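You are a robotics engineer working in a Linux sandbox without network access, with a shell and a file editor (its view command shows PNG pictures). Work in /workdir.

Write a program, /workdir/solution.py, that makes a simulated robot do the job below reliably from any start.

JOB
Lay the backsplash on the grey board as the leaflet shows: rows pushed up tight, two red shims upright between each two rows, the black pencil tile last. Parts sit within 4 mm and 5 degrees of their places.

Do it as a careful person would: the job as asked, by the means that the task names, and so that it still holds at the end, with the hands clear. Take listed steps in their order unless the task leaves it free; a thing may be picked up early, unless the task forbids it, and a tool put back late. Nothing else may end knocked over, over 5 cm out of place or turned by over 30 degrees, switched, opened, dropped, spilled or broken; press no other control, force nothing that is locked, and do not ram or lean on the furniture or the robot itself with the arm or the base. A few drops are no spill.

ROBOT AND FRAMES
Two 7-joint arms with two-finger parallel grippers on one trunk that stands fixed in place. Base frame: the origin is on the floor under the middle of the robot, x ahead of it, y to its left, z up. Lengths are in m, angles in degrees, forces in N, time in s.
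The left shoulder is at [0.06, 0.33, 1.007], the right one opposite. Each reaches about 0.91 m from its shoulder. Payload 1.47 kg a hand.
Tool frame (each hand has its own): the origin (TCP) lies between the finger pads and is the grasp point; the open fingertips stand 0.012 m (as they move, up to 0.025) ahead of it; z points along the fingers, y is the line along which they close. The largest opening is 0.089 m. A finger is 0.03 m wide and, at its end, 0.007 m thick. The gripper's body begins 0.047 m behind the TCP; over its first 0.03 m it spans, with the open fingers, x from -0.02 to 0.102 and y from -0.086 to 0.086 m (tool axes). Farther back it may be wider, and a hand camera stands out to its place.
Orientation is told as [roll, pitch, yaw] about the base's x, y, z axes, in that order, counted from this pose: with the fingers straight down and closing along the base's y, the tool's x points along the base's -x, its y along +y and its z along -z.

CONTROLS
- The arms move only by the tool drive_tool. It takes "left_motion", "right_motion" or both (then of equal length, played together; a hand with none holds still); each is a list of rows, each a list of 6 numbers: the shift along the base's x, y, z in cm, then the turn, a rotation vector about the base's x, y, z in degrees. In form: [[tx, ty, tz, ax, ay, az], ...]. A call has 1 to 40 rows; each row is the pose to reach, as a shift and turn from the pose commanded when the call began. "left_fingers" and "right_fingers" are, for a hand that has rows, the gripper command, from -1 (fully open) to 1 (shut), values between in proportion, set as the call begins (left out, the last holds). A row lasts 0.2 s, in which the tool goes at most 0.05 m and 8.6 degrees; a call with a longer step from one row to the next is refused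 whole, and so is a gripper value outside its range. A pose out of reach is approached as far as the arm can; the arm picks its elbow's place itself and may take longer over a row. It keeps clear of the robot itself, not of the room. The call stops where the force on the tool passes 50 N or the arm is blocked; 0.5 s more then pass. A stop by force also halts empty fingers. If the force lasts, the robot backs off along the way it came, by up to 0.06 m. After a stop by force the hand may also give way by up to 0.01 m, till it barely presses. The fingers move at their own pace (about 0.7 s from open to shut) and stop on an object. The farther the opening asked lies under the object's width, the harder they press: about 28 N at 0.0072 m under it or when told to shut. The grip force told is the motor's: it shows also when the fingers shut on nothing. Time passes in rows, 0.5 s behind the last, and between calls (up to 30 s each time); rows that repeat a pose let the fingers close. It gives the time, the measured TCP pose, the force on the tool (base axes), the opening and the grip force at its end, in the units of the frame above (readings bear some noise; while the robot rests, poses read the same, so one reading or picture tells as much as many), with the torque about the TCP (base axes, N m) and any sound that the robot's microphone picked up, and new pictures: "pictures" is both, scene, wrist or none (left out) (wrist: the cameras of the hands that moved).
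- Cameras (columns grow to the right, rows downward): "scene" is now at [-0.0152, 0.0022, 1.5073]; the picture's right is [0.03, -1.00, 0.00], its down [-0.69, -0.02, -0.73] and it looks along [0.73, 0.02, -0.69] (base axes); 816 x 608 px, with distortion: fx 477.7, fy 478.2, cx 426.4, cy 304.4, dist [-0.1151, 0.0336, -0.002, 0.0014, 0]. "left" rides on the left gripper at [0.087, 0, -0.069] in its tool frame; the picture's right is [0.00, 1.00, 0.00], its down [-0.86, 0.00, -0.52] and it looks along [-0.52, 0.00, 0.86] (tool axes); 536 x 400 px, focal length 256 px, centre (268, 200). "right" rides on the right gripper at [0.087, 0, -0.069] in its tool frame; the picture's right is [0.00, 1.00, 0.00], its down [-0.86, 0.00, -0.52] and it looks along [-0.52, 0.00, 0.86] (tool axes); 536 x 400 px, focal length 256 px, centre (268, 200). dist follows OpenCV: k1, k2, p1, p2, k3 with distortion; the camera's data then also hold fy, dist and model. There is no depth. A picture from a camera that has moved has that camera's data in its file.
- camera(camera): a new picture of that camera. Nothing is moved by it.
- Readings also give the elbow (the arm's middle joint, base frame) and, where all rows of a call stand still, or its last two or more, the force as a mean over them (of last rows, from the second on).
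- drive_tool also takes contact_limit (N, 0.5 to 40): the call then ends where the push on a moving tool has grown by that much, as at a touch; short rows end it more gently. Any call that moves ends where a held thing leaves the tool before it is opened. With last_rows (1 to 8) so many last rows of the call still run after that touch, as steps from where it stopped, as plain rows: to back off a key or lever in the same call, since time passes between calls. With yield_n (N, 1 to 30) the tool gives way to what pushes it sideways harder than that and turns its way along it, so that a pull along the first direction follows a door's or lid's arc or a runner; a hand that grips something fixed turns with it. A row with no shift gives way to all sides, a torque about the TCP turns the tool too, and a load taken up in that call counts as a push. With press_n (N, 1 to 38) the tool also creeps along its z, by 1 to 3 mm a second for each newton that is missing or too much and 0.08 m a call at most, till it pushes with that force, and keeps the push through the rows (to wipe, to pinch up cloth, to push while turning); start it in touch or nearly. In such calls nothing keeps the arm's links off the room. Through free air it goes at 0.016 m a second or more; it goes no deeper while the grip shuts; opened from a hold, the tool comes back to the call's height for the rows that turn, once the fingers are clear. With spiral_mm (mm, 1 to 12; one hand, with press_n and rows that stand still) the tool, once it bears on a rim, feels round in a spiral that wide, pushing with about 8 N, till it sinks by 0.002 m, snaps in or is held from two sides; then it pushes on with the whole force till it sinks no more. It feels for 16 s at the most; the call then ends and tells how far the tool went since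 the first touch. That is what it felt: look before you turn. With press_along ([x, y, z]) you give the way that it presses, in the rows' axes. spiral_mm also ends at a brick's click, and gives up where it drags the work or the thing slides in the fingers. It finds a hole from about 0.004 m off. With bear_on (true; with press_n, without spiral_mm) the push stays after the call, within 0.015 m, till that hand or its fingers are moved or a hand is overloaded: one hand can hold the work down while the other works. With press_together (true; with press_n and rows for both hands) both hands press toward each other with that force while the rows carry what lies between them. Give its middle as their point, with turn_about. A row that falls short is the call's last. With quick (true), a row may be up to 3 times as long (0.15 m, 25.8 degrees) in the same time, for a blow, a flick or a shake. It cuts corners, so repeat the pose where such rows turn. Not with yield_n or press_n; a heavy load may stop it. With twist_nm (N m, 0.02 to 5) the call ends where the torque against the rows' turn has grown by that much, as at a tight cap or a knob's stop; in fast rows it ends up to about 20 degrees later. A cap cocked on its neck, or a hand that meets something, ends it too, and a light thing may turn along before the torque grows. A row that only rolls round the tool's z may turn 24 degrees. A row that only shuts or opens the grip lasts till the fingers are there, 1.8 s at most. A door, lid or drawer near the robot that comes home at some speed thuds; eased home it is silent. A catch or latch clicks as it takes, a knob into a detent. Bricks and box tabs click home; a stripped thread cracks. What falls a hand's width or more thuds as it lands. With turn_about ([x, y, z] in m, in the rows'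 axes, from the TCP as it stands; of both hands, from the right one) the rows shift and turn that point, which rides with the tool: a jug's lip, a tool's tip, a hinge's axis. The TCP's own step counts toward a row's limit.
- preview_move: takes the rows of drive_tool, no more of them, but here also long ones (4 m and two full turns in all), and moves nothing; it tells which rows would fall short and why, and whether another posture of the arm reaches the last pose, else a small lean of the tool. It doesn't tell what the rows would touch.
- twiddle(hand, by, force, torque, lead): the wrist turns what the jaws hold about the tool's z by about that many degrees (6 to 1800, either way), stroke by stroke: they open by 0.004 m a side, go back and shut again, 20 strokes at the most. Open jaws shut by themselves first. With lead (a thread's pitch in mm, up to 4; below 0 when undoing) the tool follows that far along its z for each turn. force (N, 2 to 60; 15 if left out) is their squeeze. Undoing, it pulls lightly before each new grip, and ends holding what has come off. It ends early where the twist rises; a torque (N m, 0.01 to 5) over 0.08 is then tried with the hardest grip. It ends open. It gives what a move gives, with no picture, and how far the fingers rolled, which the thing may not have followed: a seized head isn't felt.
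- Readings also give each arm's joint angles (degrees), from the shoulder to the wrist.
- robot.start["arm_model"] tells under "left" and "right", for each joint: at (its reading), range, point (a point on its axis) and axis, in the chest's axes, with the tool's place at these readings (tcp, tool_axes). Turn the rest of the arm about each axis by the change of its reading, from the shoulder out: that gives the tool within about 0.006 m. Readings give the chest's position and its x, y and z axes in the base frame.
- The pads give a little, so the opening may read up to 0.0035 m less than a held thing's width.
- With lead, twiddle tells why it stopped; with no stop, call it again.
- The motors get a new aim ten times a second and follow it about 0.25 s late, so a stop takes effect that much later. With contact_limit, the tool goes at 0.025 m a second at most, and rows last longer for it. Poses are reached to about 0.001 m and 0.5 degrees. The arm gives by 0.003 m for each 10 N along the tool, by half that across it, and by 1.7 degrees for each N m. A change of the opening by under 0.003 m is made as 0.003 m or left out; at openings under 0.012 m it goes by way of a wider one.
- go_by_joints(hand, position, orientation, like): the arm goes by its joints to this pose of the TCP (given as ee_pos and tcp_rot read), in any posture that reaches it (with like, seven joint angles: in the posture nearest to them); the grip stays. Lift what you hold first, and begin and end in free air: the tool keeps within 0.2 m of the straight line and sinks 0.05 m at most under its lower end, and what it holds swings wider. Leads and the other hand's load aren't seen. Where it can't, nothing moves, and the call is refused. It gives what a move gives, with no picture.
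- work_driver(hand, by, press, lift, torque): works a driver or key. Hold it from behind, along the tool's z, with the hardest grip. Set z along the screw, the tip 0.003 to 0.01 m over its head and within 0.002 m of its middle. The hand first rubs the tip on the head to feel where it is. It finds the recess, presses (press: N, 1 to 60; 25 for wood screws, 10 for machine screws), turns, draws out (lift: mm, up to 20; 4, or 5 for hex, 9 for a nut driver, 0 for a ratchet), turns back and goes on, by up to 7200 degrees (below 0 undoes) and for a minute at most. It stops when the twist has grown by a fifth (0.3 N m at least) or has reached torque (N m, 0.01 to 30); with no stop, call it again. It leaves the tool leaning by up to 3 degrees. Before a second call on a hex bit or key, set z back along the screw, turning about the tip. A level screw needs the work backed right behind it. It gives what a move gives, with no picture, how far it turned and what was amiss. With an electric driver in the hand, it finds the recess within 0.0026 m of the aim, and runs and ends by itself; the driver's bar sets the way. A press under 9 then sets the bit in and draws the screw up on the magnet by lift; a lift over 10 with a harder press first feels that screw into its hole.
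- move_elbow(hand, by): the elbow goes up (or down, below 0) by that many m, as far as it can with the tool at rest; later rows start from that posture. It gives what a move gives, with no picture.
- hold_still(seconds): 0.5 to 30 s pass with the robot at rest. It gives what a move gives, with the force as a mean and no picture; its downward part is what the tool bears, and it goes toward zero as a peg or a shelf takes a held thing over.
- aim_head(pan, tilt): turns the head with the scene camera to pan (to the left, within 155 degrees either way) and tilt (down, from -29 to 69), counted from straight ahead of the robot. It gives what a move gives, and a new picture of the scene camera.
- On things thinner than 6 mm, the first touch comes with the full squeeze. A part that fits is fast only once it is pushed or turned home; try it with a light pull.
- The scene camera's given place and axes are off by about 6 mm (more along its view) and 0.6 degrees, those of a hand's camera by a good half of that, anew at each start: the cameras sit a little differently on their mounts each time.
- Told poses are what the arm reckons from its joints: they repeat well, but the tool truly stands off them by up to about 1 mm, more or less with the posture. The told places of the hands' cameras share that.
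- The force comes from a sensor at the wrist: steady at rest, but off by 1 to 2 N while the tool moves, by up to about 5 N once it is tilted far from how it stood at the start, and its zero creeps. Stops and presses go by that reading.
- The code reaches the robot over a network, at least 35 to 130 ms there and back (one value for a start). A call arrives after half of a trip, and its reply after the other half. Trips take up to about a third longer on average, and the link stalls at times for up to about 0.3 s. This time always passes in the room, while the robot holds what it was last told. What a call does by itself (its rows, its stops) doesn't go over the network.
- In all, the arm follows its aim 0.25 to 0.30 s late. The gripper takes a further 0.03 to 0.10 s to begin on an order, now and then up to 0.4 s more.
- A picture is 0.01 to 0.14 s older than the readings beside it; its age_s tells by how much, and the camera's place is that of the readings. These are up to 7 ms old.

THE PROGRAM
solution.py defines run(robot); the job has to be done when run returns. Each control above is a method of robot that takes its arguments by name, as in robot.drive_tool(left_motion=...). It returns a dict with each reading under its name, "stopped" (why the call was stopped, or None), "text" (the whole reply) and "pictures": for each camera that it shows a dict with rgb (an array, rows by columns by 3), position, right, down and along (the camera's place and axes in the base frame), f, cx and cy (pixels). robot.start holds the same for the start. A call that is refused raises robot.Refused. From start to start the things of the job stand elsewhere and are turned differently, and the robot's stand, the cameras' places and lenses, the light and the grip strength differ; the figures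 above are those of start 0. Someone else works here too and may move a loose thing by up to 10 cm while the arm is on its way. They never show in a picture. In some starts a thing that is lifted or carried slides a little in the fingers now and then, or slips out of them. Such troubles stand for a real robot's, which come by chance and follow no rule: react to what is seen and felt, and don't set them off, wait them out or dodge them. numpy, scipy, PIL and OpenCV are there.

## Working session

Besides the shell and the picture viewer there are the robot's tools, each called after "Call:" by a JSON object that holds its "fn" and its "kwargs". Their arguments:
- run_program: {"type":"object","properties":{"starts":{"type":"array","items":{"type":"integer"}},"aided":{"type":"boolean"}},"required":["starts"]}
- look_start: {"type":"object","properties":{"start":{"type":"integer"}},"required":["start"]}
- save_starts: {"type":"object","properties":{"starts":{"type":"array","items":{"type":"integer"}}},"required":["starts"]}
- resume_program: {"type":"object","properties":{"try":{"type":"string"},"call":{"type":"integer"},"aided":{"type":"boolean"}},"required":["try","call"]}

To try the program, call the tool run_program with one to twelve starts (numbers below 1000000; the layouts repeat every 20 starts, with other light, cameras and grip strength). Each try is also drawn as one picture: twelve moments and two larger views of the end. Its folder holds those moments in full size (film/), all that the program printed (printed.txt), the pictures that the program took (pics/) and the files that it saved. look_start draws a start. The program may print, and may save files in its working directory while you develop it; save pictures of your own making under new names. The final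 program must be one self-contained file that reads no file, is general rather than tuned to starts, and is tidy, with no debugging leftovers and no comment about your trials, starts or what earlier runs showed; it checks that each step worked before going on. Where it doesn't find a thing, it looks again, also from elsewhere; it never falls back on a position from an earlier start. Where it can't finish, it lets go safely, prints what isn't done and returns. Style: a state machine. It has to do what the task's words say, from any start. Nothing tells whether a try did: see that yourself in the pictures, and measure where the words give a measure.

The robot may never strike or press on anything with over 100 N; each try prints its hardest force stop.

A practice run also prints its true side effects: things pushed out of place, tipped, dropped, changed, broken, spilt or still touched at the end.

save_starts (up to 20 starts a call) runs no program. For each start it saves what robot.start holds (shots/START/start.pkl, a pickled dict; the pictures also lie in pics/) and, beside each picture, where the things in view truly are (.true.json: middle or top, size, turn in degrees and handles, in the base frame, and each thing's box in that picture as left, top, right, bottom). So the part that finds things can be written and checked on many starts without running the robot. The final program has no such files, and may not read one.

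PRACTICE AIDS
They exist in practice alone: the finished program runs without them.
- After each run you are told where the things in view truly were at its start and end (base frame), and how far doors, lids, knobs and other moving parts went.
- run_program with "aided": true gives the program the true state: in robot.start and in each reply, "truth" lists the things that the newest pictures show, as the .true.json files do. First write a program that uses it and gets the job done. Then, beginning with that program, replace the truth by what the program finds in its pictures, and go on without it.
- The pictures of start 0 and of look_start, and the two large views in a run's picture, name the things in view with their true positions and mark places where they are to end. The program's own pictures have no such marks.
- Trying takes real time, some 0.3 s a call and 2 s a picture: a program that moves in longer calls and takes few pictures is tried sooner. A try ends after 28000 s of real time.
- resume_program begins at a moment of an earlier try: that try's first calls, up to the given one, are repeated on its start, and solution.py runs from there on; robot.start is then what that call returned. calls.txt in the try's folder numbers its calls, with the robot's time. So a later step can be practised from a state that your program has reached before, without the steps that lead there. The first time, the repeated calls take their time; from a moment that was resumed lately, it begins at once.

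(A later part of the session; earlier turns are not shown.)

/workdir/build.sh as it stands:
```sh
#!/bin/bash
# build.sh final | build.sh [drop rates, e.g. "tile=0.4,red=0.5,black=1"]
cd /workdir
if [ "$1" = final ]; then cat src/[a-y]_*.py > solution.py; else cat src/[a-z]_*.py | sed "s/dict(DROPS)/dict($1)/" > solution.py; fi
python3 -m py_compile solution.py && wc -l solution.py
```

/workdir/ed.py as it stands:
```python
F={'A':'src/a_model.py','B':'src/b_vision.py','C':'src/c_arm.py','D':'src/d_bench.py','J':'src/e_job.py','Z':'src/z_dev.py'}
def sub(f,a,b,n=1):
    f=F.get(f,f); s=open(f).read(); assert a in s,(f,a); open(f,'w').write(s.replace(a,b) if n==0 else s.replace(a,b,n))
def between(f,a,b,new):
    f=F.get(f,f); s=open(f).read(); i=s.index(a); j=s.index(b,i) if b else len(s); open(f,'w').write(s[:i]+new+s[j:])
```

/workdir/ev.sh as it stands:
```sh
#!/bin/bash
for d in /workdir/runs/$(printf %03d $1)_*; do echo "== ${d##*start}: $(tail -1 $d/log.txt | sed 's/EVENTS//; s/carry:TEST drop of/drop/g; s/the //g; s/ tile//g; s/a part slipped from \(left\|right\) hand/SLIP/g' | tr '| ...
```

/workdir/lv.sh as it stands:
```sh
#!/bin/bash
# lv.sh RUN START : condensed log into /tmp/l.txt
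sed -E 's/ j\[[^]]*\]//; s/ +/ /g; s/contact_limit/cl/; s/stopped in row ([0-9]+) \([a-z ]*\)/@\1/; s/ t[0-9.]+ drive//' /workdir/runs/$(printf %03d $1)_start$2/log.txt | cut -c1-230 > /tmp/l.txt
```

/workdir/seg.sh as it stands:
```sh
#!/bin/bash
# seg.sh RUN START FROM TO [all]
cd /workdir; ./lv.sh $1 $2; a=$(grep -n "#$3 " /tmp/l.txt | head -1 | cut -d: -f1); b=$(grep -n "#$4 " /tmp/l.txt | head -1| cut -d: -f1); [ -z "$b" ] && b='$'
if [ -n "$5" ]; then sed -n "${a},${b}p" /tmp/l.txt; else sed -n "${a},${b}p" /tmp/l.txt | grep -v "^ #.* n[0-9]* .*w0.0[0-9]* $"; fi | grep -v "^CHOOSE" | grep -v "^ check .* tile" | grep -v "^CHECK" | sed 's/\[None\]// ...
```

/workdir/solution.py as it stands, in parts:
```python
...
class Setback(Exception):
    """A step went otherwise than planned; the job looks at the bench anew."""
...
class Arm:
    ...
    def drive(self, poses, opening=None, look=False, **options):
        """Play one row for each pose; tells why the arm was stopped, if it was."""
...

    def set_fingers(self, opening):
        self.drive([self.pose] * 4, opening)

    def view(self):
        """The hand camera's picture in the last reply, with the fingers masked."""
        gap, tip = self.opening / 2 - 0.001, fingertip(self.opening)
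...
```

```bash
cd /workdir && ./ev.sh 27; grep -n "not where it was put" runs/027_start34/log.txt runs/027_start43/log.txt | head -20
```

```text
== 34:  38:drop white|55:PARK|103:SHIFT|234:drop white|276:drop shim|292:PARK|298:grip:fingers missed shim|315:PARK|329:STAND_UP|341:drop shim|358:PARK|418:drop blue|(morePARK )| 441:SHIFT|492:set_down:shim did not come to rest|495:park:shim did not come to rest|534:FREE|541:drop pencil|554:SHIFT|555:inspect:pencil of row 5 at +0 mm is not where it was put|568:SHIFT|569:inspect:pencil of row 5 at +0 mm is not where it was put|(moreSHIFT )| 583:inspect:pencil of row 5 at +0 mm is not where it was put|
== 40:  35:SHIFT|43:drop white|60:PARK|68:drop white|83:PARK|134:SHIFT|140:SHIFT|165:SHIFT|(moreSHIFT )| 367:FREE|452:drop pencil|
== 43:  21:grip:fingers met something beside blue half|90:drop green half|106:PARK|114:SHIFT|326:FREE|346:carry:SLIP|425:carry:SLIP|440:drop pencil|453:SHIFT|454:inspect:pencil of row 5 at +0 mm is not where it was put|469:PARK|476:carry:SLIP|
== 45:  22:grip:fingers missed blue half|91:SHIFT|118:drop white|131:SHIFT|150:SHIFT|222:SHIFT|265:drop shim|281:PARK|294:stand_up:right arm fell short of its aim|313:PARK|331:STAND_UP|(moreSHIFT )| 402:drop white half|417:PARK|431:CENTRE|508:drop shim|523:PARK|(morePARK )| 555:STAND_UP|591:FREE|598:drop pencil|
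runs/027_start34/log.txt:1167:  SETBACK the pencil tile of row 5 at +0 mm is not where it was put
runs/027_start34/log.txt:1214:  SETBACK the pencil tile of row 5 at +0 mm is not where it was put
runs/027_start34/log.txt:1261:  SETBACK the pencil tile of row 5 at +0 mm is not where it was put
runs/027_start34/log.txt:1339:EVENTS 38:carry:TEST drop of white tile | 55:PARK | 103:SHIFT | 234:carry:TEST drop of white tile | 276:carry:TEST drop of shim | 292:PARK | 298:grip:the fingers missed the shim | 315:PARK | 329:STAND_UP | 341:carry:TEST drop of shim | 358:PARK | 418:carry:TEST drop of blue tile | 433:PARK | 441:SHIFT | 492:set_down:the shim did not come to rest | 495:park:the shim did not come to rest | 534:FREE | 541:carry:TEST drop of pencil tile | 554:SHIFT | 555:inspect:the pencil tile of row 5 at +0 mm is not where it was put | 568:SHIFT | 569:inspect:the pencil tile of row 5 at +0 mm is not where it was put | 582:SHIFT | 583:inspect:the pencil tile of row 5 at +0 mm is not where it was put
runs/027_start43/log.txt:938:  SETBACK the pencil tile of row 5 at +0 mm is not where it was put
runs/027_start43/log.txt:1095:EVENTS 21:grip:the fingers met something beside the blue half tile | 90:carry:TEST drop of green half tile | 106:PARK | 114:SHIFT | 326:FREE | 346:carry:a part slipped from the right hand | 425:carry:a part slipped from the right hand | 440:carry:TEST drop of pencil tile | 453:SHIFT | 454:inspect:the pencil tile of row 5 at +0 mm is not where it was put | 469:PARK | 476:carry:a part slipped from the right hand
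```

```bash
cd /workdir && ./seg.sh 27 34 540 600 all | grep -v "check shim" | grep -v TRUE | cut -c1-170 | head -110; grep "check pencil" runs/027_start34/log.txt
```

```text
 #540 r n32 [231.8 -1.9 80.4] rot[ -0.4 0.3 -90. ] F[-0.3 0.6 -1.8] w0.0161 
 #541 r n3 [231.9 -2.2 80.4] rot[ -0.4 0.3 -90. ] F[-0.2 0.7 -0.5] w0.0364 
 SETBACK TEST drop of pencil tile
RECOVER [pencil tile of row 5 at +0 mm]
 #542 r n3 [232.3 -2.9 99.9] rot[ -0.4 0.3 -90.1] F[-0.4 0.9 -1. ] w0.0364 
SEEK [pencil tile of row 5 at +0 mm]
 #543 r n19 [ -68.9 -329.5 269.6] rot[ -0.4 -0.1 -180. ] F[ 0. 1.1 -0.9] w0.0364 
 #544 camera
 #545 r n18 [217.1 0.5 160. ] rot[ -0.2 27.9 179.8] F[-0.1 0.9 -0.8] w0.0889 PIC 
 #546 r n6 [136.5 84.7 159.6] rot[ -0.2 28. 179.8] F[-0.5 0.6 -0.6] w0.0889 PIC 
 #547 r n8 [137.2 -85.3 160. ] rot[ -0.3 27.9 179.8] F[-0.4 0.9 -0.7] w0.0889 PIC 
 #548 r n7 [149.8 0.3 130.2] rot[ -0.2 0. 179.8] F[-0.4 0.9 -0.6] w0.0000 PIC 
 #549 r n7 [ 10. -0.9 129.8] rot[ -0.3 15.1 179.7] F[-0.2 1. -0.8] w0.0000 PIC 
SHIFT [pencil tile of row 5 at +0 mm]
 #550 r n9 [220. -5.7 91.1] rot[ -0.1 0.2 179.8] F[-0.4 0.8 -0.5] w0.0081 
 #551 r n3 [220.1 -5.4 56. ] rot[ -0.1 0.2 179.8] F[-0.6 1.2 -0.5] w0.0081 
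 #552 r n16 [220.1 -4.9 45.4] rot[ -0.1 0.2 179.8] F[-0.4 1. -0.4] w0.0081 cl=3.0 @10: TOUCH
 #553 r n7 [220.3 2.4 40.7] rot[ -0.1 0.4 179.8] F[-0.8 1.2 2.3] w0.0065 press_n=5 
 #554 r n3 [219.3 1.3 54.5] rot[ -0.1 0.3 179.7] F[-0.2 0.7 -1. ] w0.0065 
INSPECT [pencil tile of row 5 at +0 mm]
 #555 r n5 [220. 0.9 114.9] rot[ -0.2 0. 179.7] F[ 0.2 1. -0.8] w0.0065 PIC 
 SETBACK the pencil tile of row 5 at +0 mm is not where it was put
RECOVER [pencil tile of row 5 at +0 mm]
 #556 r n1 [219.9 1.2 114.4] rot[ -0.1 0. 179.7] F[-0.3 0.7 -0.7] w0.0065 
SEEK [pencil tile of row 5 at +0 mm]
 #557 r n18 [ -68.1 -330.5 268.3] rot[ -0.2 0. 179.7] F[ 0. 1.1 -0.9] w0.0065 
 #558 camera
 #559 r n18 [217.3 -0.3 159.9] rot[ -0.2 27.9 179.7] F[-0.1 1. -0.9] w0.0889 PIC 
 #560 r n6 [136.9 85.4 159.6] rot[ -0.3 28.1 179.7] F[-0.3 0.9 -0.7] w0.0889 PIC 
 #561 r n8 [137.5 -84.6 159.9] rot[ -0.4 28. 179.7] F[-0.3 1.1 -0.7] w0.0889 PIC 
 #562 r n7 [150.2 0.2 129.4] rot[ -0.2 0.1 179.6] F[-0.1 0.8 -0.5] w0.0000 PIC 
 #563 r n7 [ 9.7 -0.5 129.5] rot[ -0.3 15.2 179.8] F[ 0. 0.9 -0.9] w0.0000 PIC 
SHIFT [pencil tile of row 5 at +0 mm]
 #564 r n9 [220.1 4.1 91. ] rot[ -0.1 0.2 179.4] F[-0.4 1.1 -0.8] w0.0081 
 #565 r n3 [219.1 4.3 55.9] rot[ -0.1 0.2 179.4] F[-0.3 1.2 -0.9] w0.0081 
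 #566 r n16 [220.4 4.4 41.1] rot[ -0.1 0.2 179.4] F[-0.1 0.9 -0.7] w0.0081 cl=3.0 @14: TOUCH
 #567 r n6 [220.4 1.7 40.8] rot[ -0.5 0.4 179.6] F[0.2 3.6 3.9] w0.0065 press_n=5 
 #568 r n3 [219.8 -0.6 51.6] rot[ -0.2 0.1 179.5] F[-0.2 1.1 -0.9] w0.0065 
INSPECT [pencil tile of row 5 at +0 mm]
 #569 r n5 [219.8 -0.5 116.6] rot[ -0.2 0.2 179.5] F[-0.2 1.3 -0.8] w0.0065 PIC 
 SETBACK the pencil tile of row 5 at +0 mm is not where it was put
RECOVER [pencil tile of row 5 at +0 mm]
 #570 r n1 [219.7 -0.6 116.2] rot[ -0.2 0.1 179.5] F[-0.1 1.2 -0.9] w0.0065 
SEEK [pencil tile of row 5 at +0 mm]
 #571 r n18 [ -68.9 -330.3 269. ] rot[ -0.4 0.3 -180. ] F[-0.1 1. -0.7] w0.0065 
 #572 camera
 #573 r n18 [217. -0.3 159.6] rot[ -0.6 28.1 179.5] F[-0.2 0.7 -0.9] w0.0889 PIC 
 #574 r n6 [136.7 84.7 160.3] rot[ -0.6 28.1 179.5] F[ 0. 0.8 -0.9] w0.0889 PIC 
 #575 r n8 [136.7 -85.4 160.4] rot[ -0.2 28.1 179.7] F[-0.2 0.9 -0.8] w0.0889 PIC 
 #576 r n7 [150.1 0.6 130. ] rot[ -0.1 0.2 179.9] F[ 0. 0.8 -0.9] w0.0000 PIC 
 #577 r n7 [ 10.4 0.1 129.6] rot[ -0.1 15.2 179.7] F[ 0. 1.1 -0.9] w0.0000 PIC 
SHIFT [pencil tile of row 5 at +0 mm]
 #578 r n9 [219.7 4.2 90.2] rot[ -0.1 0.1 179.9] F[ 0.1 1. -0.7] w0.0081 
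 #579 r n3 [219.8 4. 56.6] rot[ -0.1 0.1 179.9] F[ 0. 0.8 -1.1] w0.0081 
 #580 r n16 [220.1 4.4 41.1] rot[ -0.1 0.1 179.9] F[-0.4 0.9 -0.4] w0.0081 cl=3.0 @14: TOUCH
 #581 r n6 [220.2 1.2 40.9] rot[ -0.6 0.5 -179.8] F[-0.8 2.6 3.3] w0.0075 press_n=5 
 #582 r n3 [220.2 -0.8 52.2] rot[ -0.4 0.3 -179.9] F[-0.2 1.1 -1.1] w0.0075 
INSPECT [pencil tile of row 5 at +0 mm]
 #583 r n5 [219.8 -1.1 116.2] rot[ -0.4 0.3 -179.9] F[ 0.1 1.1 -1. ] w0.0075 PIC 
 SETBACK the pencil tile of row 5 at +0 mm is not where it was put
RECOVER [pencil tile of row 5 at +0 mm]
 #584 r n1 [219.7 -1.1 115.9] rot[ -0.4 0.3 -179.9] F[-0.1 1. -1. ] w0.0075 
SEEK [pencil tile of row 5 at +0 mm]
 #585 r n18 [ -68.4 -330. 269.1] rot[ -0.2 0.2 179.7] F[-0.1 1.1 -1.1] w0.0075 
 #586 camera
 #587 r n18 [217.2 0. 160.5] rot[ -0.4 28. 179.5] F[ 0. 0.8 -1.1] w0.0889 PIC 
 #588 r n6 [136.9 85. 159.6] rot[ -0.4 28.1 179.5] F[ 0.1 0.8 -1.1] w0.0889 PIC 
 #589 r n8 [137.2 -85.3 160.5] rot[ -0.5 28. 179.5] F[-0.2 1.1 -1. ] w0.0889 PIC 
 #590 r n7 [150.2 0.5 129.8] rot[ -0.3 0.1 179.9] F[ 0. 1. -1.2] w0.0000 PIC 
 #591 r n7 [ 10. 0.4 129.5] rot[ -0.4 15.1 179.7] F[ 0.2 1.2 -1.1] w0.0000 PIC 
PUSH [pencil tile of row 5 at +0 mm]
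 #592 r n10 [249.2 -0.2 77.3] rot[ 0. -0.1 179.8] F[-0.1 0.9 -1.2] w0.0699 
 #593 r n3 [249.5 0.7 45.9] rot[ 0. -0.1 179.8] F[ 0. 1. -1.3] w0.0699 
 #594 r n9 [249.7 0.2 34.8] rot[ 0. -0.1 179.8] F[ 0.2 1.1 -1. ] w0.0699 cl=4.0 @7: TOUCH
 #595 r n3 [249.9 -0.1 77.8] rot[ 0. 0. 179.7] F[ 0.1 1.1 -1. ] w0.0699 
 #596 r n3 [262.4 0.1 77.6] rot[ 0. -0.1 179.8] F[-0.2 1. -1.2] w0.0699 
 #597 r n3 [262.5 0.1 45.4] rot[ 0. -0.1 179.8] F[-0.1 0.8 -1.1] w0.0699 
 #598 r n9 [262.7 0. 21.5] rot[ 0. -0.1 179.8] F[ 0. 0.8 -1.2] w0.0699 cl=4.0 
 #599 r n40 [243.5 -0.5 21.9] rot[ -0.1 0.4 179.9] F[ 3.3 1.8 -2.3] w0.0699 cl=11.0 @38: TOUCH
 #600 r n5 [261.5 0.3 73.9] rot[ -0.1 0.2 179.8] F[ 0. 1.2 -1.4] w0.0699 
  check pencil tile uvh [219.8  -5.2   8. ] rpy [  0.    0.  -90.1] m0.75 err [-1.4 -5.2 -0.1]
  check pencil tile uvh [219.8   4.4   8. ] rpy [  0.    0.  -90.4] m0.50 err [-1.4  4.4 -0.4]
  check pencil tile uvh [220.    4.4   8. ] rpy [  0.    0.  -89.8] m0.47 err [-1.2  4.4  0.2]
  check pencil tile uvh [220.3   4.3   8. ] rpy [  0.    0.  -89.6] m0.63 err [-0.9  4.3  0.4]
  check pencil tile uvh [220.3  -1.1   8. ] rpy [ 0.  0. 90.] m0.80 err [-0.9 -1.1  0. ]
```

```bash
cd /workdir && cat src/a_model.py src/b_vision.py
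```

```text
"""Lay the backsplash sample on the grey board with two arms.

The head camera finds the board and the parts.  Each hand camera is calibrated on the board's screws and then
measures every part before the grip and after the release.  A row is laid a finger's width from the one before it,
two shims go into that gap, and the row is pushed up tight and measured.  The pencil tile comes last.

A part that was moved or has slipped from the fingers is searched for and looked at from three sides.  If it lies
askew or in the way, it is first put down on a free spot of the table.  From there a fallen shim goes back into a
rack, and an upturned tile is turned over.

Lengths are in metres, angles in degrees.  Board coordinates: u runs away from the inner face of the near batten,
v to the left of the board's middle, h upward from the grey face.
"""
from collections import Counter, namedtuple
from dataclasses import dataclass, replace
from enum import Enum, auto
from functools import partial
from itertools import cycle, product

import cv2
import numpy as np
from scipy.optimize import least_squares
from scipy.spatial.transform import Rotation

# ---------------------------------------------------------------------------------------------------- the kit

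# How a part's colour shows: the height down to which the sides have it, the doubt in that height, the radius of the
# upper edges, and the width of the bare rim around it.
Glaze = namedtuple("Glaze", "foot doubt radius rim")
# size: length, width, height.  turn: the angle after which the outline is the same again.
# depth: how far below the upper face the fingertips go.
Kind = namedtuple("Kind", "name colour size glaze turn depth", defaults=(180, 0.0075))

FULL, HALF = (0.105, 0.050, 0.010), (0.050, 0.050, 0.010)
GLAZES = {"white": Glaze(0.008, 0.003, 0.0025, 0.0),
          "green": Glaze(0.0055, 0.003, 0.0025, 0.0),
          "blue": Glaze(0.0055, 0.003, 0.0025, 0.0)}
WHITE, GREEN, BLUE = (Kind(f"{c} tile", c, FULL, glaze) for c, glaze in GLAZES.items())
WHITE_HALF, GREEN_HALF, BLUE_HALF = (Kind(f"{c} half tile", c, HALF, glaze, 90) for c, glaze in GLAZES.items())
PENCIL = Kind("pencil tile", "black", (0.269, 0.016, 0.016), Glaze(0.004, 0.004, 0.006, 0.001), depth=0.0125)
TILES = (WHITE, GREEN, BLUE, WHITE_HALF, GREEN_HALF, BLUE_HALF, PENCIL)
UPTURNED = tuple(kind._replace(name="upturned tile", colour="bare", glaze=Glaze(0.008, 0.003, 0.0, 0.0))
                 for kind in (WHITE, WHITE_HALF))
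BOARD = Kind("board", "grey", (0.275, 0.271, 0.011), Glaze(0.011, 0.0, 0.0, 0.0))

# A shim is shaped like a U and stands on its legs.  When it lies flat, its first axis points to the legs' ends.
SHIM = Kind("shim", "red", (0.026, 0.0044, 0.040), Glaze(0.0, 0.0, 0.0, 0.0), depth=0.018)
FLAT_SHIM = SHIM._replace(size=(0.040, 0.026, 0.0044), depth=0.0037)
EDGEWISE_SHIM = SHIM._replace(size=(0.0044, 0.040, 0.026), depth=0.0075)
TO_UPEND = (FLAT_SHIM, *UPTURNED)
CORNERS = np.array(list(product((-1, 1), repeat=3)))
SHIM_BLOCKS = np.array([CORNERS * (0.004, 0.0022, 0.020) + (-0.009, 0, 0),
                        CORNERS * (0.004, 0.0022, 0.020) + (0.009, 0, 0),
                        CORNERS * (0.013, 0.0022, 0.007) + (0, 0, 0.013)])

# The leaflet's rows, from the near batten on: each tile with the v of its middle.
ROWS = (((WHITE, 0.0825), (GREEN, -0.0275), (BLUE_HALF, -0.110)),
        ((GREEN_HALF, 0.110), (WHITE, 0.0275), (WHITE, -0.0825)),
        ((BLUE, 0.0825), (WHITE, -0.0275), (GREEN_HALF, -0.110)),
        ((WHITE_HALF, 0.110), (BLUE, 0.0275), (WHITE, -0.0825)))
SHIM_V = 0.110
JOINT = SHIM.size[1]
PITCH = FULL[1] + JOINT

BOARD_HEIGHT = 0.751          # nominal; each hand feels for the true height
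BATTEN_WIDTH, BATTEN_HEIGHT = 0.018, 0.008
SCREWS = np.array([(u, v, 0.0085) for u in (-0.009, 0.130, 0.2605) for v in (-0.1445, 0.1445)])
RACK, RACK_FLOOR, GROOVE = (0.030, 0.164, 0.014), 0.004, 0.005

UP = np.array([0.0, 0.0, 1.0])


def spin(angle, axis="z"):
    return Rotation.from_euler(axis, angle, degrees=True).as_matrix()


def wrap(angle, period):
    return (angle + period / 2) % period - period / 2


def lattice(first, second, third=0.0):
    """Points (first[i], second[j], third) as an array of rows and columns."""
    return np.stack(np.broadcast_arrays(np.asarray(first)[:, None], np.asarray(second)[None, :], third), -1)


@dataclass(eq=False)
class Frame:
    """A place and three axes (the columns of a matrix)."""
    origin: np.ndarray
    axes: np.ndarray

    def outward(self, local):
        return np.asarray(local) @ self.axes.T + self.origin

    def inward(self, points):
        return (np.asarray(points) - self.origin) @ self.axes

    @property
    def yaw(self):
        return np.degrees(np.arctan2(self.axes[1, 0], self.axes[0, 0]))


@dataclass(eq=False)
class Part(Frame):
    """A part of the kit, with the origin in its middle; match tells how well the pictures bore it out."""
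    kind: Kind
    match: float = 0.9

    @property
    def half(self):
        return np.array(self.kind.size) / 2

    @property
    def top(self):
        """The height of the highest corner."""
        return self.origin[2] + abs(self.axes[2]) @ self.half

    @property
    def footprint(self):
        """Points all over the part, a little above its underside."""
        along, across = np.linspace(-1, 1, 21) * self.half[0], np.linspace(-1, 1, 7) * self.half[1]
        return self.outward(lattice(along, across, 0.004 - self.half[2]))

    def distance(self, points):
        """Distance of points from the part's outline seen from above; negative inside."""
        flat = np.array(points, float)
        flat[..., 2] = self.origin[2]
        beyond = np.abs(self.inward(flat)[..., :2]) - self.half[:2]
        return np.linalg.norm(np.maximum(beyond, 0), axis=-1) + np.minimum(beyond.max(-1), 0)

    def resting_on(self, floor):
        """The same part, level on a floor."""
        return replace(self, origin=np.append(self.origin[:2], floor + self.half[2]), axes=spin(self.yaw))


def as_it_lies(shim):
    """A shim in any attitude, described such that the fingers can take it from above by two edges that are level."""
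    slopes = abs(shim.axes[2])
    if shim.axes[2, 2] > 0.9:
        return shim
    closing = 0 if slopes[0] < max(slopes[2], 0.2) else 2
    along, upward = sorted({0, 1, 2} - {closing}, key=lambda axis: slopes[axis])
    first, third = -shim.axes[:, along], shim.axes[:, upward] * np.sign(shim.axes[2, upward])
    size = tuple(SHIM.size[axis] for axis in (along, closing, upward))
    kind = FLAT_SHIM if size == FLAT_SHIM.size else SHIM._replace(size=size, depth=min(0.84 * size[2], 0.0075))
    return replace(shim, axes=np.column_stack([first, np.cross(third, first), third]), kind=kind)


# ----------------------------------------------------------------------------------------------------- vision

def ramp(values, low, high):
    return np.clip((values - low) / (high - low), 0, 1)


def softened(misses):
    """Misses with the large ones shrunk, so that outliers weigh little in a sum of squares."""
    return np.sign(misses) * np.sqrt(np.log1p(misses ** 2))


class View:
    """A picture with its camera's pose, corrected for the way the camera sits on its mount."""

    def __init__(self, picture, mount=np.zeros(6), grey=None, hidden=()):
        self.picture = picture
        self.logs = np.log(np.asarray(picture["rgb"], np.float32) + 5)
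        self.grey = np.zeros(3, np.float32) if grey is None else grey
        self.signals = {}
        self.remount(mount)
        self.clear = np.zeros(self.logs.shape[:2], np.float32)
        self.clear[2:-2, 2:-2] = 1
        self.clear[self.silhouette(hidden) > 0] = 0

    def remount(self, mount):
        told = Frame(np.array(self.picture["position"], float),
                     np.column_stack([self.picture[k] for k in ("right", "down", "along")]))
        self.camera = Frame(told.outward(mount[:3]), told.axes @ Rotation.from_rotvec(mount[3:]).as_matrix())

    def project(self, points):
        local, lens = self.camera.inward(points), self.picture
        depth = np.maximum(local[..., 2], 0.01)
        x, y = local[..., 0] / depth, local[..., 1] / depth
        if lens.get("dist") is not None:
            k1, k2, p1, p2, k3 = lens["dist"]
            r2 = x * x + y * y
            gain = 1 + r2 * (k1 + r2 * (k2 + r2 * k3))
            x, y = (x * gain + 2 * p1 * x * y + p2 * (r2 + 2 * x * x),
                    y * gain + p1 * (r2 + 2 * y * y) + 2 * p2 * x * y)
        return np.stack([lens["f"] * x + lens["cx"], lens.get("fy", lens["f"]) * y + lens["cy"]], -1)

    def silhouette(self, blocks):
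        """A mask of the pixels that some blocks take up, each given by its corners."""
        mask = np.zeros(self.clear.shape, np.uint8)
        for corners in blocks:
            cv2.fillConvexPoly(mask, cv2.convexHull((4 * self.project(corners)).astype(np.int32)), 1, shift=2)
        return mask

    def along_ray(self, point, z):
        """The point at height z that the camera sees in line with the given one."""
        ray = point - self.camera.origin
        return point + ray * (z - point[2]) / ray[2]

    @staticmethod
    def read(image, pixels):
        """Values of an image at a two-dimensional array of pixel positions."""
        pixels = pixels.astype(np.float32)
        return cv2.remap(image, pixels[..., 0], pixels[..., 1], cv2.INTER_LINEAR)

    def signal(self, colour):
        """An image that runs from 0 to about 1 with the likeness to a colour; the board serves as grey card."""
        if colour not in self.signals:
            r, g, b = np.moveaxis(self.logs - self.grey, -1, 0)
            light, cool, green = (r + g + b) / 3, b - r, g - (r + b) / 2
            neutral = np.minimum(ramp(-cool, -0.30, -0.12), ramp(-green, -0.14, -0.07))
            self.signals[colour] = {
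                "grey": lambda: ramp(cool, 0.0, 0.4),
                "white": lambda: ramp(b, -0.3, 0.45) * neutral,
                "green": lambda: ramp(green, 0.02, 0.17) * ramp(cool, -0.40, -0.15),
                "blue": lambda: ramp(cool, -0.05, 0.35) * ramp(-green, -0.14, -0.06),
                "black": lambda: ramp(-r, 0.0, 0.7) * ramp(cool, -0.45, -0.2) * neutral,
                "red": lambda: ramp(r - g, 0.25, 0.9),
                "bare": lambda: ramp(-abs(cool + 0.22), -0.105, -0.045) * ramp(light, -0.5, -0.25) * neutral,
            }[colour]().astype(np.float32)
        return self.signals[colour]

    def unexplained(self, colour, known):
        """The signal of a colour, apart from what the known parts account for; bare clay does not pass for white."""
        blocks = [part.outward(CORNERS * (part.half + 0.003)) for part in known if part.kind.colour == colour]
        signal = self.signal(colour) * self.clear * (1 - self.silhouette(blocks))
        return signal * (1 - self.signal("bare")) if colour == "white" else signal

    def mean_logs(self, points):
        """The median log colour at those of the points that are in sight."""
        pixels = self.project(points.reshape(1, -1, 3))
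        return np.median(self.read(self.logs, pixels)[self.read(self.clear, pixels) > 0.99], axis=0)


def search(view, kind, frame, span_u, span_v, floor, known=(), cell=0.002):
    """Further parts of a kind that lie flat at the height floor within two spans of a frame, the best first."""
    length, width, height = kind.size
    border = int(np.hypot(length, width) / 2 / cell) + 8
    us, vs = (np.arange(low - border * cell, high + border * cell, cell) for low, high in (span_u, span_v))
    points = frame.outward(lattice(us, vs))
    points[..., 2] = floor + (kind.glaze.foot + height) / 2
    pixels = view.project(points)
    plan, seen = view.read(view.signal(kind.colour), pixels), view.read(view.clear, pixels) > 0.99
    fresh = view.read(view.unexplained(kind.colour, known), pixels)
    core = cv2.blur(plan * seen, (int(0.6 * width / cell) | 1,) * 2) > 0.4
    core[:border] = core[-border:] = core[:, :border] = core[:, -border:] = False
    middles = np.argwhere(core)
    if not len(middles):
        return []
    inside, outside = (cv2.blur(np.where(seen, image, fill).astype(np.float32), (2, 2)).ravel()
                       for image, fill in (((plan + 3 * fresh) / 4, 0.2), (fresh, 0.6)))
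    along, across = np.linspace(-1, 1, 12) * (length / 2 - 0.005), np.linspace(-1, 1, 6) * (width / 2 - 0.005)
    strips = [lattice(along, [sign * (width / 2 + 0.0055)]) for sign in (-1, 1)]
    strips += [lattice([sign * (length / 2 + 0.0055)], across) for sign in (-1, 1)]
    index = middles @ (len(vs), 1)
    yaws = np.arange(-kind.turn / 2, kind.turn / 2, np.degrees(0.004 / length))

    def mean(image, offsets, yaw):
        steps = np.ceil(offsets.reshape(-1, 3) @ spin(yaw)[:2].T / cell).astype(int) @ (len(vs), 1)
        return image[index[:, None] + steps].mean(1)

    scores = []
    for yaw in yaws:
        around = np.array([mean(outside, strip, yaw) for strip in strips])
        scores.append(mean(inside, lattice(along, across), yaw) - (around.max(0) + around.mean(0)) / 2)
    best, turns = np.max(scores, 0), yaws[np.argmax(scores, 0)]
    found = []
    while best.max() > 0.28:
        k = best.argmax()
        origin = np.append(points[tuple(middles[k])][:2], floor + height / 2)
        found.append(Part(origin, spin(frame.yaw + turns[k]), kind, best[k]))
        best[found[-1].distance(points[middles[:, 0], middles[:, 1]]) < 0.4 * width] = 0
    return found


def red_patches(view, frame, span_u, span_v, z, known=(), cell=0.001):
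    """The middles of further shim-sized red patches within two spans of a frame, taken to lie at height z."""
    points = frame.outward(lattice(np.arange(*span_u, cell), np.arange(*span_v, cell)))
    points[..., 2] = z
    red = (view.read(view.unexplained("red", known), view.project(points)) > 0.4).astype(np.uint8)
    count, labels = cv2.connectedComponents(cv2.morphologyEx(red, cv2.MORPH_OPEN, np.ones((5, 5))))
    patches = sorted((points[labels == label] for label in range(1, count)), key=len, reverse=True)
    return [patch.mean(0) for patch in patches if 0.0001 < len(patch) * cell ** 2 < 0.003]


def outline(view, part, above):
    """Points (in the part's axes) on the edges that bound the part's colour in a view, with the edges' ways."""
    foot, _, radius, rim = part.kind.glaze
    half = part.half - (rim, rim, 0)
    bounds = np.array([UP * foot - half, half])
    eye = part.inward(view.camera.origin)
    facing = np.array([eye < bounds[0], eye > bounds[1]])
    points, ways = [], []
    for way, (a, b) in enumerate(((1, 2), (0, 2), (0, 1))):
        low, high = bounds[:, way]
        for i, j in ((0, 0), (0, 1), (1, 0), (1, 1)):
            if facing[i, a] == facing[j, b] or high - low < 0.0125:
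                continue
            corner, outward, direction = np.zeros(3), np.zeros(3), np.eye(3)[way]
            corner[[a, b]], outward[[a, b]] = (bounds[i, a], bounds[j, b]), (2 * i - 1, 2 * j - 1)
            if outward[2] > 0:
                normal = np.cross(direction, eye - corner)
                corner += radius * (normal * np.sign(normal @ outward) / np.linalg.norm(normal) - outward)
            stations = np.linspace(low + 0.003, high - 0.003, int(np.clip((high - low) / 0.002, 8, 30)))
            points += [corner + direction * station for station in stations]
            ways += [direction] * len(stations)
    keep = part.outward(points)[:, 2] > above
    return np.array(points)[keep], np.array(ways)[keep]


Edges = namedtuple("Edges", "points pixels normals strengths doubts")


def edges(view, part, reach, above):
    """Where the colour ends across a part's outline, up to reach away from it."""
    points, ways = outline(view, part, above)
    if not len(points):
        return Edges(points, np.zeros((0, 2)), np.zeros((0, 2)), np.zeros(0), np.zeros(0))
    pixels = view.project(part.outward(points))
    tangents = view.project(part.outward(points + 0.001 * ways)) - pixels
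    tangents /= np.linalg.norm(tangents, axis=1, keepdims=True) + 1e-9
    normals = tangents[:, ::-1] * (1, -1)
    normals *= np.sign(((pixels - view.project(part.origin)) * normals).sum(1, keepdims=True))
    foot, doubt, *_ = part.kind.glaze
    lower = points - UP * doubt * np.isclose(points[:, 2:] + part.half[2], foot)
    doubts = abs(((view.project(part.outward(lower)) - pixels) * normals).sum(1))

    span = max(2.5, reach * view.picture["f"] / np.linalg.norm(part.origin - view.camera.origin))
    offsets = np.arange(-np.ceil(span) - 2, np.ceil(span) + 2.1, 0.5)
    lines = pixels[:, None] + offsets[:, None] * normals[:, None]
    profiles = np.mean([view.read(view.signal(part.kind.colour), lines + k * tangents[:, None]) for k in (-1, 0, 1)], 0)
    seen = view.read(view.clear, lines) > 0.99
    drops = (profiles[:, :-6] - profiles[:, 6:] + profiles[:, 2:-4] - profiles[:, 4:-2]) * (seen[:, :-6] & seen[:, 6:])
    offsets = offsets[3:-3]
    peak = np.clip((drops * (1 - 0.3 * (offsets / span) ** 2)).argmax(1), 1, len(offsets) - 2)
    before, top, after = (drops[np.arange(len(points)), peak + k] for k in (-1, 0, 1))
    shifts = offsets[peak] + 0.25 * np.clip((after - before) / np.maximum(2 * top - before - after, 1e-6), -2, 2)
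    keep = seen[:, seen.shape[1] // 2 - 4:seen.shape[1] // 2 + 5].all(1)
    return Edges(*(values[keep] for values in (points, pixels + shifts[:, None] * normals, normals, top, doubts)))


# How far a part may be off along and about its own axes; it turns about the middle of its underside.
FLAT, UNTURNED = (0.01, 0.01, 0, 0, 0, 10), (0.01, 0.01, 0, 0, 0, 0)
LEANING, ANY_WAY = (0.008, 0.001, 0, 8, 0, 1), (0.01, 0.01, 0.01, 10, 10, 10)


def refine(views, part, freedom=FLAT, reach=0.008, above=-np.inf, start=(0, 0, 0, 0, 0, 0)):
    """Fit a part's outline to the pictures; its match is the share of the outline that they bear out."""
    scale = np.array(freedom, float)

    def moved(steps):
        change, foot = steps * scale, -part.half * UP
        turn = Rotation.from_rotvec(change[3:], degrees=True).as_matrix()
        return replace(part, origin=part.outward(change[:3] + foot - turn @ foot), axes=part.axes @ turn)

    def misses(steps, found):
        trial = moved(steps)
        return np.concatenate([((view.project(trial.outward(edge.points)) - edge.pixels) * edge.normals).sum(1)
                               / np.hypot(1, edge.doubts / 1.5) for view, edge in zip(views, found)])

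    steps = np.array(start, float)
    for span, softness in ((reach, 3.0), (reach * 0.6, 2.0), (reach * 0.3, 1.5), (0.0015, 1.5)):
        found = [edges(view, moved(steps), span, above) for view in views]
        strong = np.concatenate([edge.strengths for edge in found]) > 0.2
        if strong.sum() < 8:
            return replace(part, match=0.0)
        steps = least_squares(lambda s: np.append(softened(misses(s, found)[strong] / softness), s), steps,
                              max_nfev=15).x
    return replace(moved(steps), match=np.mean(strong & (abs(misses(steps, found)) < 1.8)))


def best_match(parts):
    return max(parts, key=lambda part: part.match, default=None)


def fit_standing(views, shim, above):
    """Fit an upright shim that may lean either way; only what is above a height is in sight."""
    return best_match(refine(views, shim, LEANING, above=above, start=(0, 0, 0, lean, 0, 0)) for lean in (0, -2, 2))


def red_masks(views, near, known):
    """In each view, the red pixels about a point that belong to none of the known shims."""
    return [(view.unexplained("red", known) > 0.5) * view.silhouette([near + 0.045 * CORNERS]) for view in views]


def triangulate(views, masks, near):
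    """The point in line with the middles of the masks."""
    middles = [np.argwhere(mask).mean(0)[::-1] for mask in masks]
    return least_squares(lambda point: np.ravel([view.project(point) for view in views] - np.array(middles)),
                         near, x_scale=0.001).x


def overlap(views, masks, shim):
    """How well a shim's silhouettes agree with the masks, from 0 to 1."""
    drawn = [view.silhouette(shim.outward(SHIM_BLOCKS)) for view in views]
    shared = sum(cv2.countNonZero(mask & shape) for mask, shape in zip(masks, drawn))
    return shared / (sum(map(cv2.countNonZero, masks + drawn)) - shared)


def fit_fallen(views, masks, middle):
    """The shim, in whatever attitude, that agrees best with the masks."""
    agreement = partial(overlap, views, masks)
    attitudes = Rotation.from_quat(np.random.default_rng(0).normal(size=(1500, 4))).as_matrix()
    trials = sorted((Part(middle - 0.002 * axes[:, 2], axes, SHIM) for axes in attitudes), key=agreement)
    return max((refine(views, trial, ANY_WAY, 0.005) for trial in trials[-12:]), key=agreement)


def find_groove(view, guess, cell=0.0002):
    """The middle of a rack's dark groove near a frame whose first axis runs across it."""
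    points = guess.outward(lattice(np.arange(-0.01, 0.01, cell), np.linspace(-0.012, 0.012, 13)))
    width = round(GROOVE / cell)
    light = np.convolve(view.read(view.logs[..., 0], view.project(points)).mean(1), np.ones(width), "valid")
    return points[light.argmin() + width // 2].mean(0)


def find_screw(view, guess, radius):
    """The pixel of a dark screw head on a batten within radius of a guess, or None."""
    cell, rim = 0.0004, 18
    steps = np.arange(-int(radius / cell) - rim, int(radius / cell) + rim + 1) * cell
    points = guess + lattice(steps, steps)
    pixels = view.project(points)
    red = view.read(np.exp(view.logs[..., 0]), pixels)
    offsets = lattice(*[np.arange(-rim, rim + 1) * cell] * 2)
    distance = np.linalg.norm(offsets, axis=-1)
    ring, disc = ((distance > 0.0052) & (distance < 0.007)).astype(np.uint8), (distance < 0.0018).astype(np.uint8)
    around = cv2.erode(red * (view.read(view.clear, pixels) > 0.99), ring)
    score = ((around - cv2.dilate(red, disc)) / (around + 10))[rim:-rim, rim:-rim]
    i, j = np.unravel_index(score.argmax(), score.shape)
    if score[i, j] < 0.2:
        return None
    patch = red[i:i + 2 * rim + 1, j:j + 2 * rim + 1]
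    bright, dark = np.median(patch[ring > 0]), patch[disc > 0].mean()
    weights = ramp((bright - patch) / (bright - dark), 0.25, 0.75) * (distance < 0.0062)
    return view.project(points[i + rim, j + rim] + np.tensordot(weights, offsets, 2) / weights.sum())
```

```bash
cd /workdir && cat > /tmp/e.py <<'EOF'
from ed import *
sub('C','''    def set_fingers(self, opening):
        self.drive([self.pose] * 4, opening)
''','''    def set_fingers(self, opening):
        """Move the fingers; a stop by force halts them, so they are then told once more."""
        if self.drive([self.pose] * 4, opening) and self.drive([self.pose] * 4, opening):
            raise Setback(f"the {self.side} fingers were stopped")
''')
EOF
PYTHONPATH=. python3 /tmp/e.py; grep -n "set_fingers" src/*.py; ./build.sh final; awk 'length>120 {print FILENAME": "FNR": "length}' solution.py; python3 -m pyflakes solution.py 2>&1 | head; grep -n "open(\|truth\|TEST\|pickle" solution.py; cat t_leaf.py | head -30
```

```text
src/c_arm.py:215:    def set_fingers(self, opening):
src/e_job.py:484:        arm.set_fingers(0.0)
src/e_job.py:511:        self.arm.set_fingers(0.026 if self.held.kind is SHIM else self.arm.opening + 0.0045)
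src/e_job.py:614:        arm.set_fingers(SHIM.size[0] + 0.001)
src/e_job.py:616:        arm.set_fingers(0.04)
src/e_job.py:728:        arm.set_fingers(arm.opening + 0.02)
src/e_job.py:785:                arm.set_fingers(arm.opening + 0.005)
1710 solution.py
python3.13: No module named pyflakes
from rp import *
from lib import loadpic
R=Run('9')
a,b=np.meshgrid(np.arange(-85,-200,-0.12)*1e-3,np.arange(130,-10,-0.12)*1e-3)
P=R.board.outward(np.stack([0.35+b*0.5,a,-0.011+b*0.866],-1))
best=[]
for f in glob.glob('runs/00[3-9]*/pics/*.json'):
    if 'true' in f: continue
    j=json.load(open(f)); 
    j['rgb']=np.zeros((8,8,3),np.uint8)
    v=View(j); uv=v.project(P[::40,::40]); w,h=(816,608) if 'scene' in f else (536,400)
    ok=(uv[...,0]>0)&(uv[...,0]<w)&(uv[...,1]>0)&(uv[...,1]<h)&(v.camera.inward(P[::40,::40])[...,2]>0.03)
    area=cv2.contourArea(np.array([uv[0,0],uv[0,-1],uv[-1,-1],uv[-1,0]],np.float32))
    if ok.mean()>0.9: best.append((area,f))
best.sort(reverse=True); print(best[:6])
ims=[]
for _,f in best[:2]:
    v=View(loadpic(f[:-5])); uv=v.project(P).astype(np.float32)
    ims.append(cv2.remap(v.picture['rgb'],uv[...,0],uv[...,1],cv2.INTER_CUBIC)[:,:,::-1])
cv2.imwrite('v/a.png',cv2.resize(np.hstack(ims),None,fx=0.7,fy=0.7))
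```

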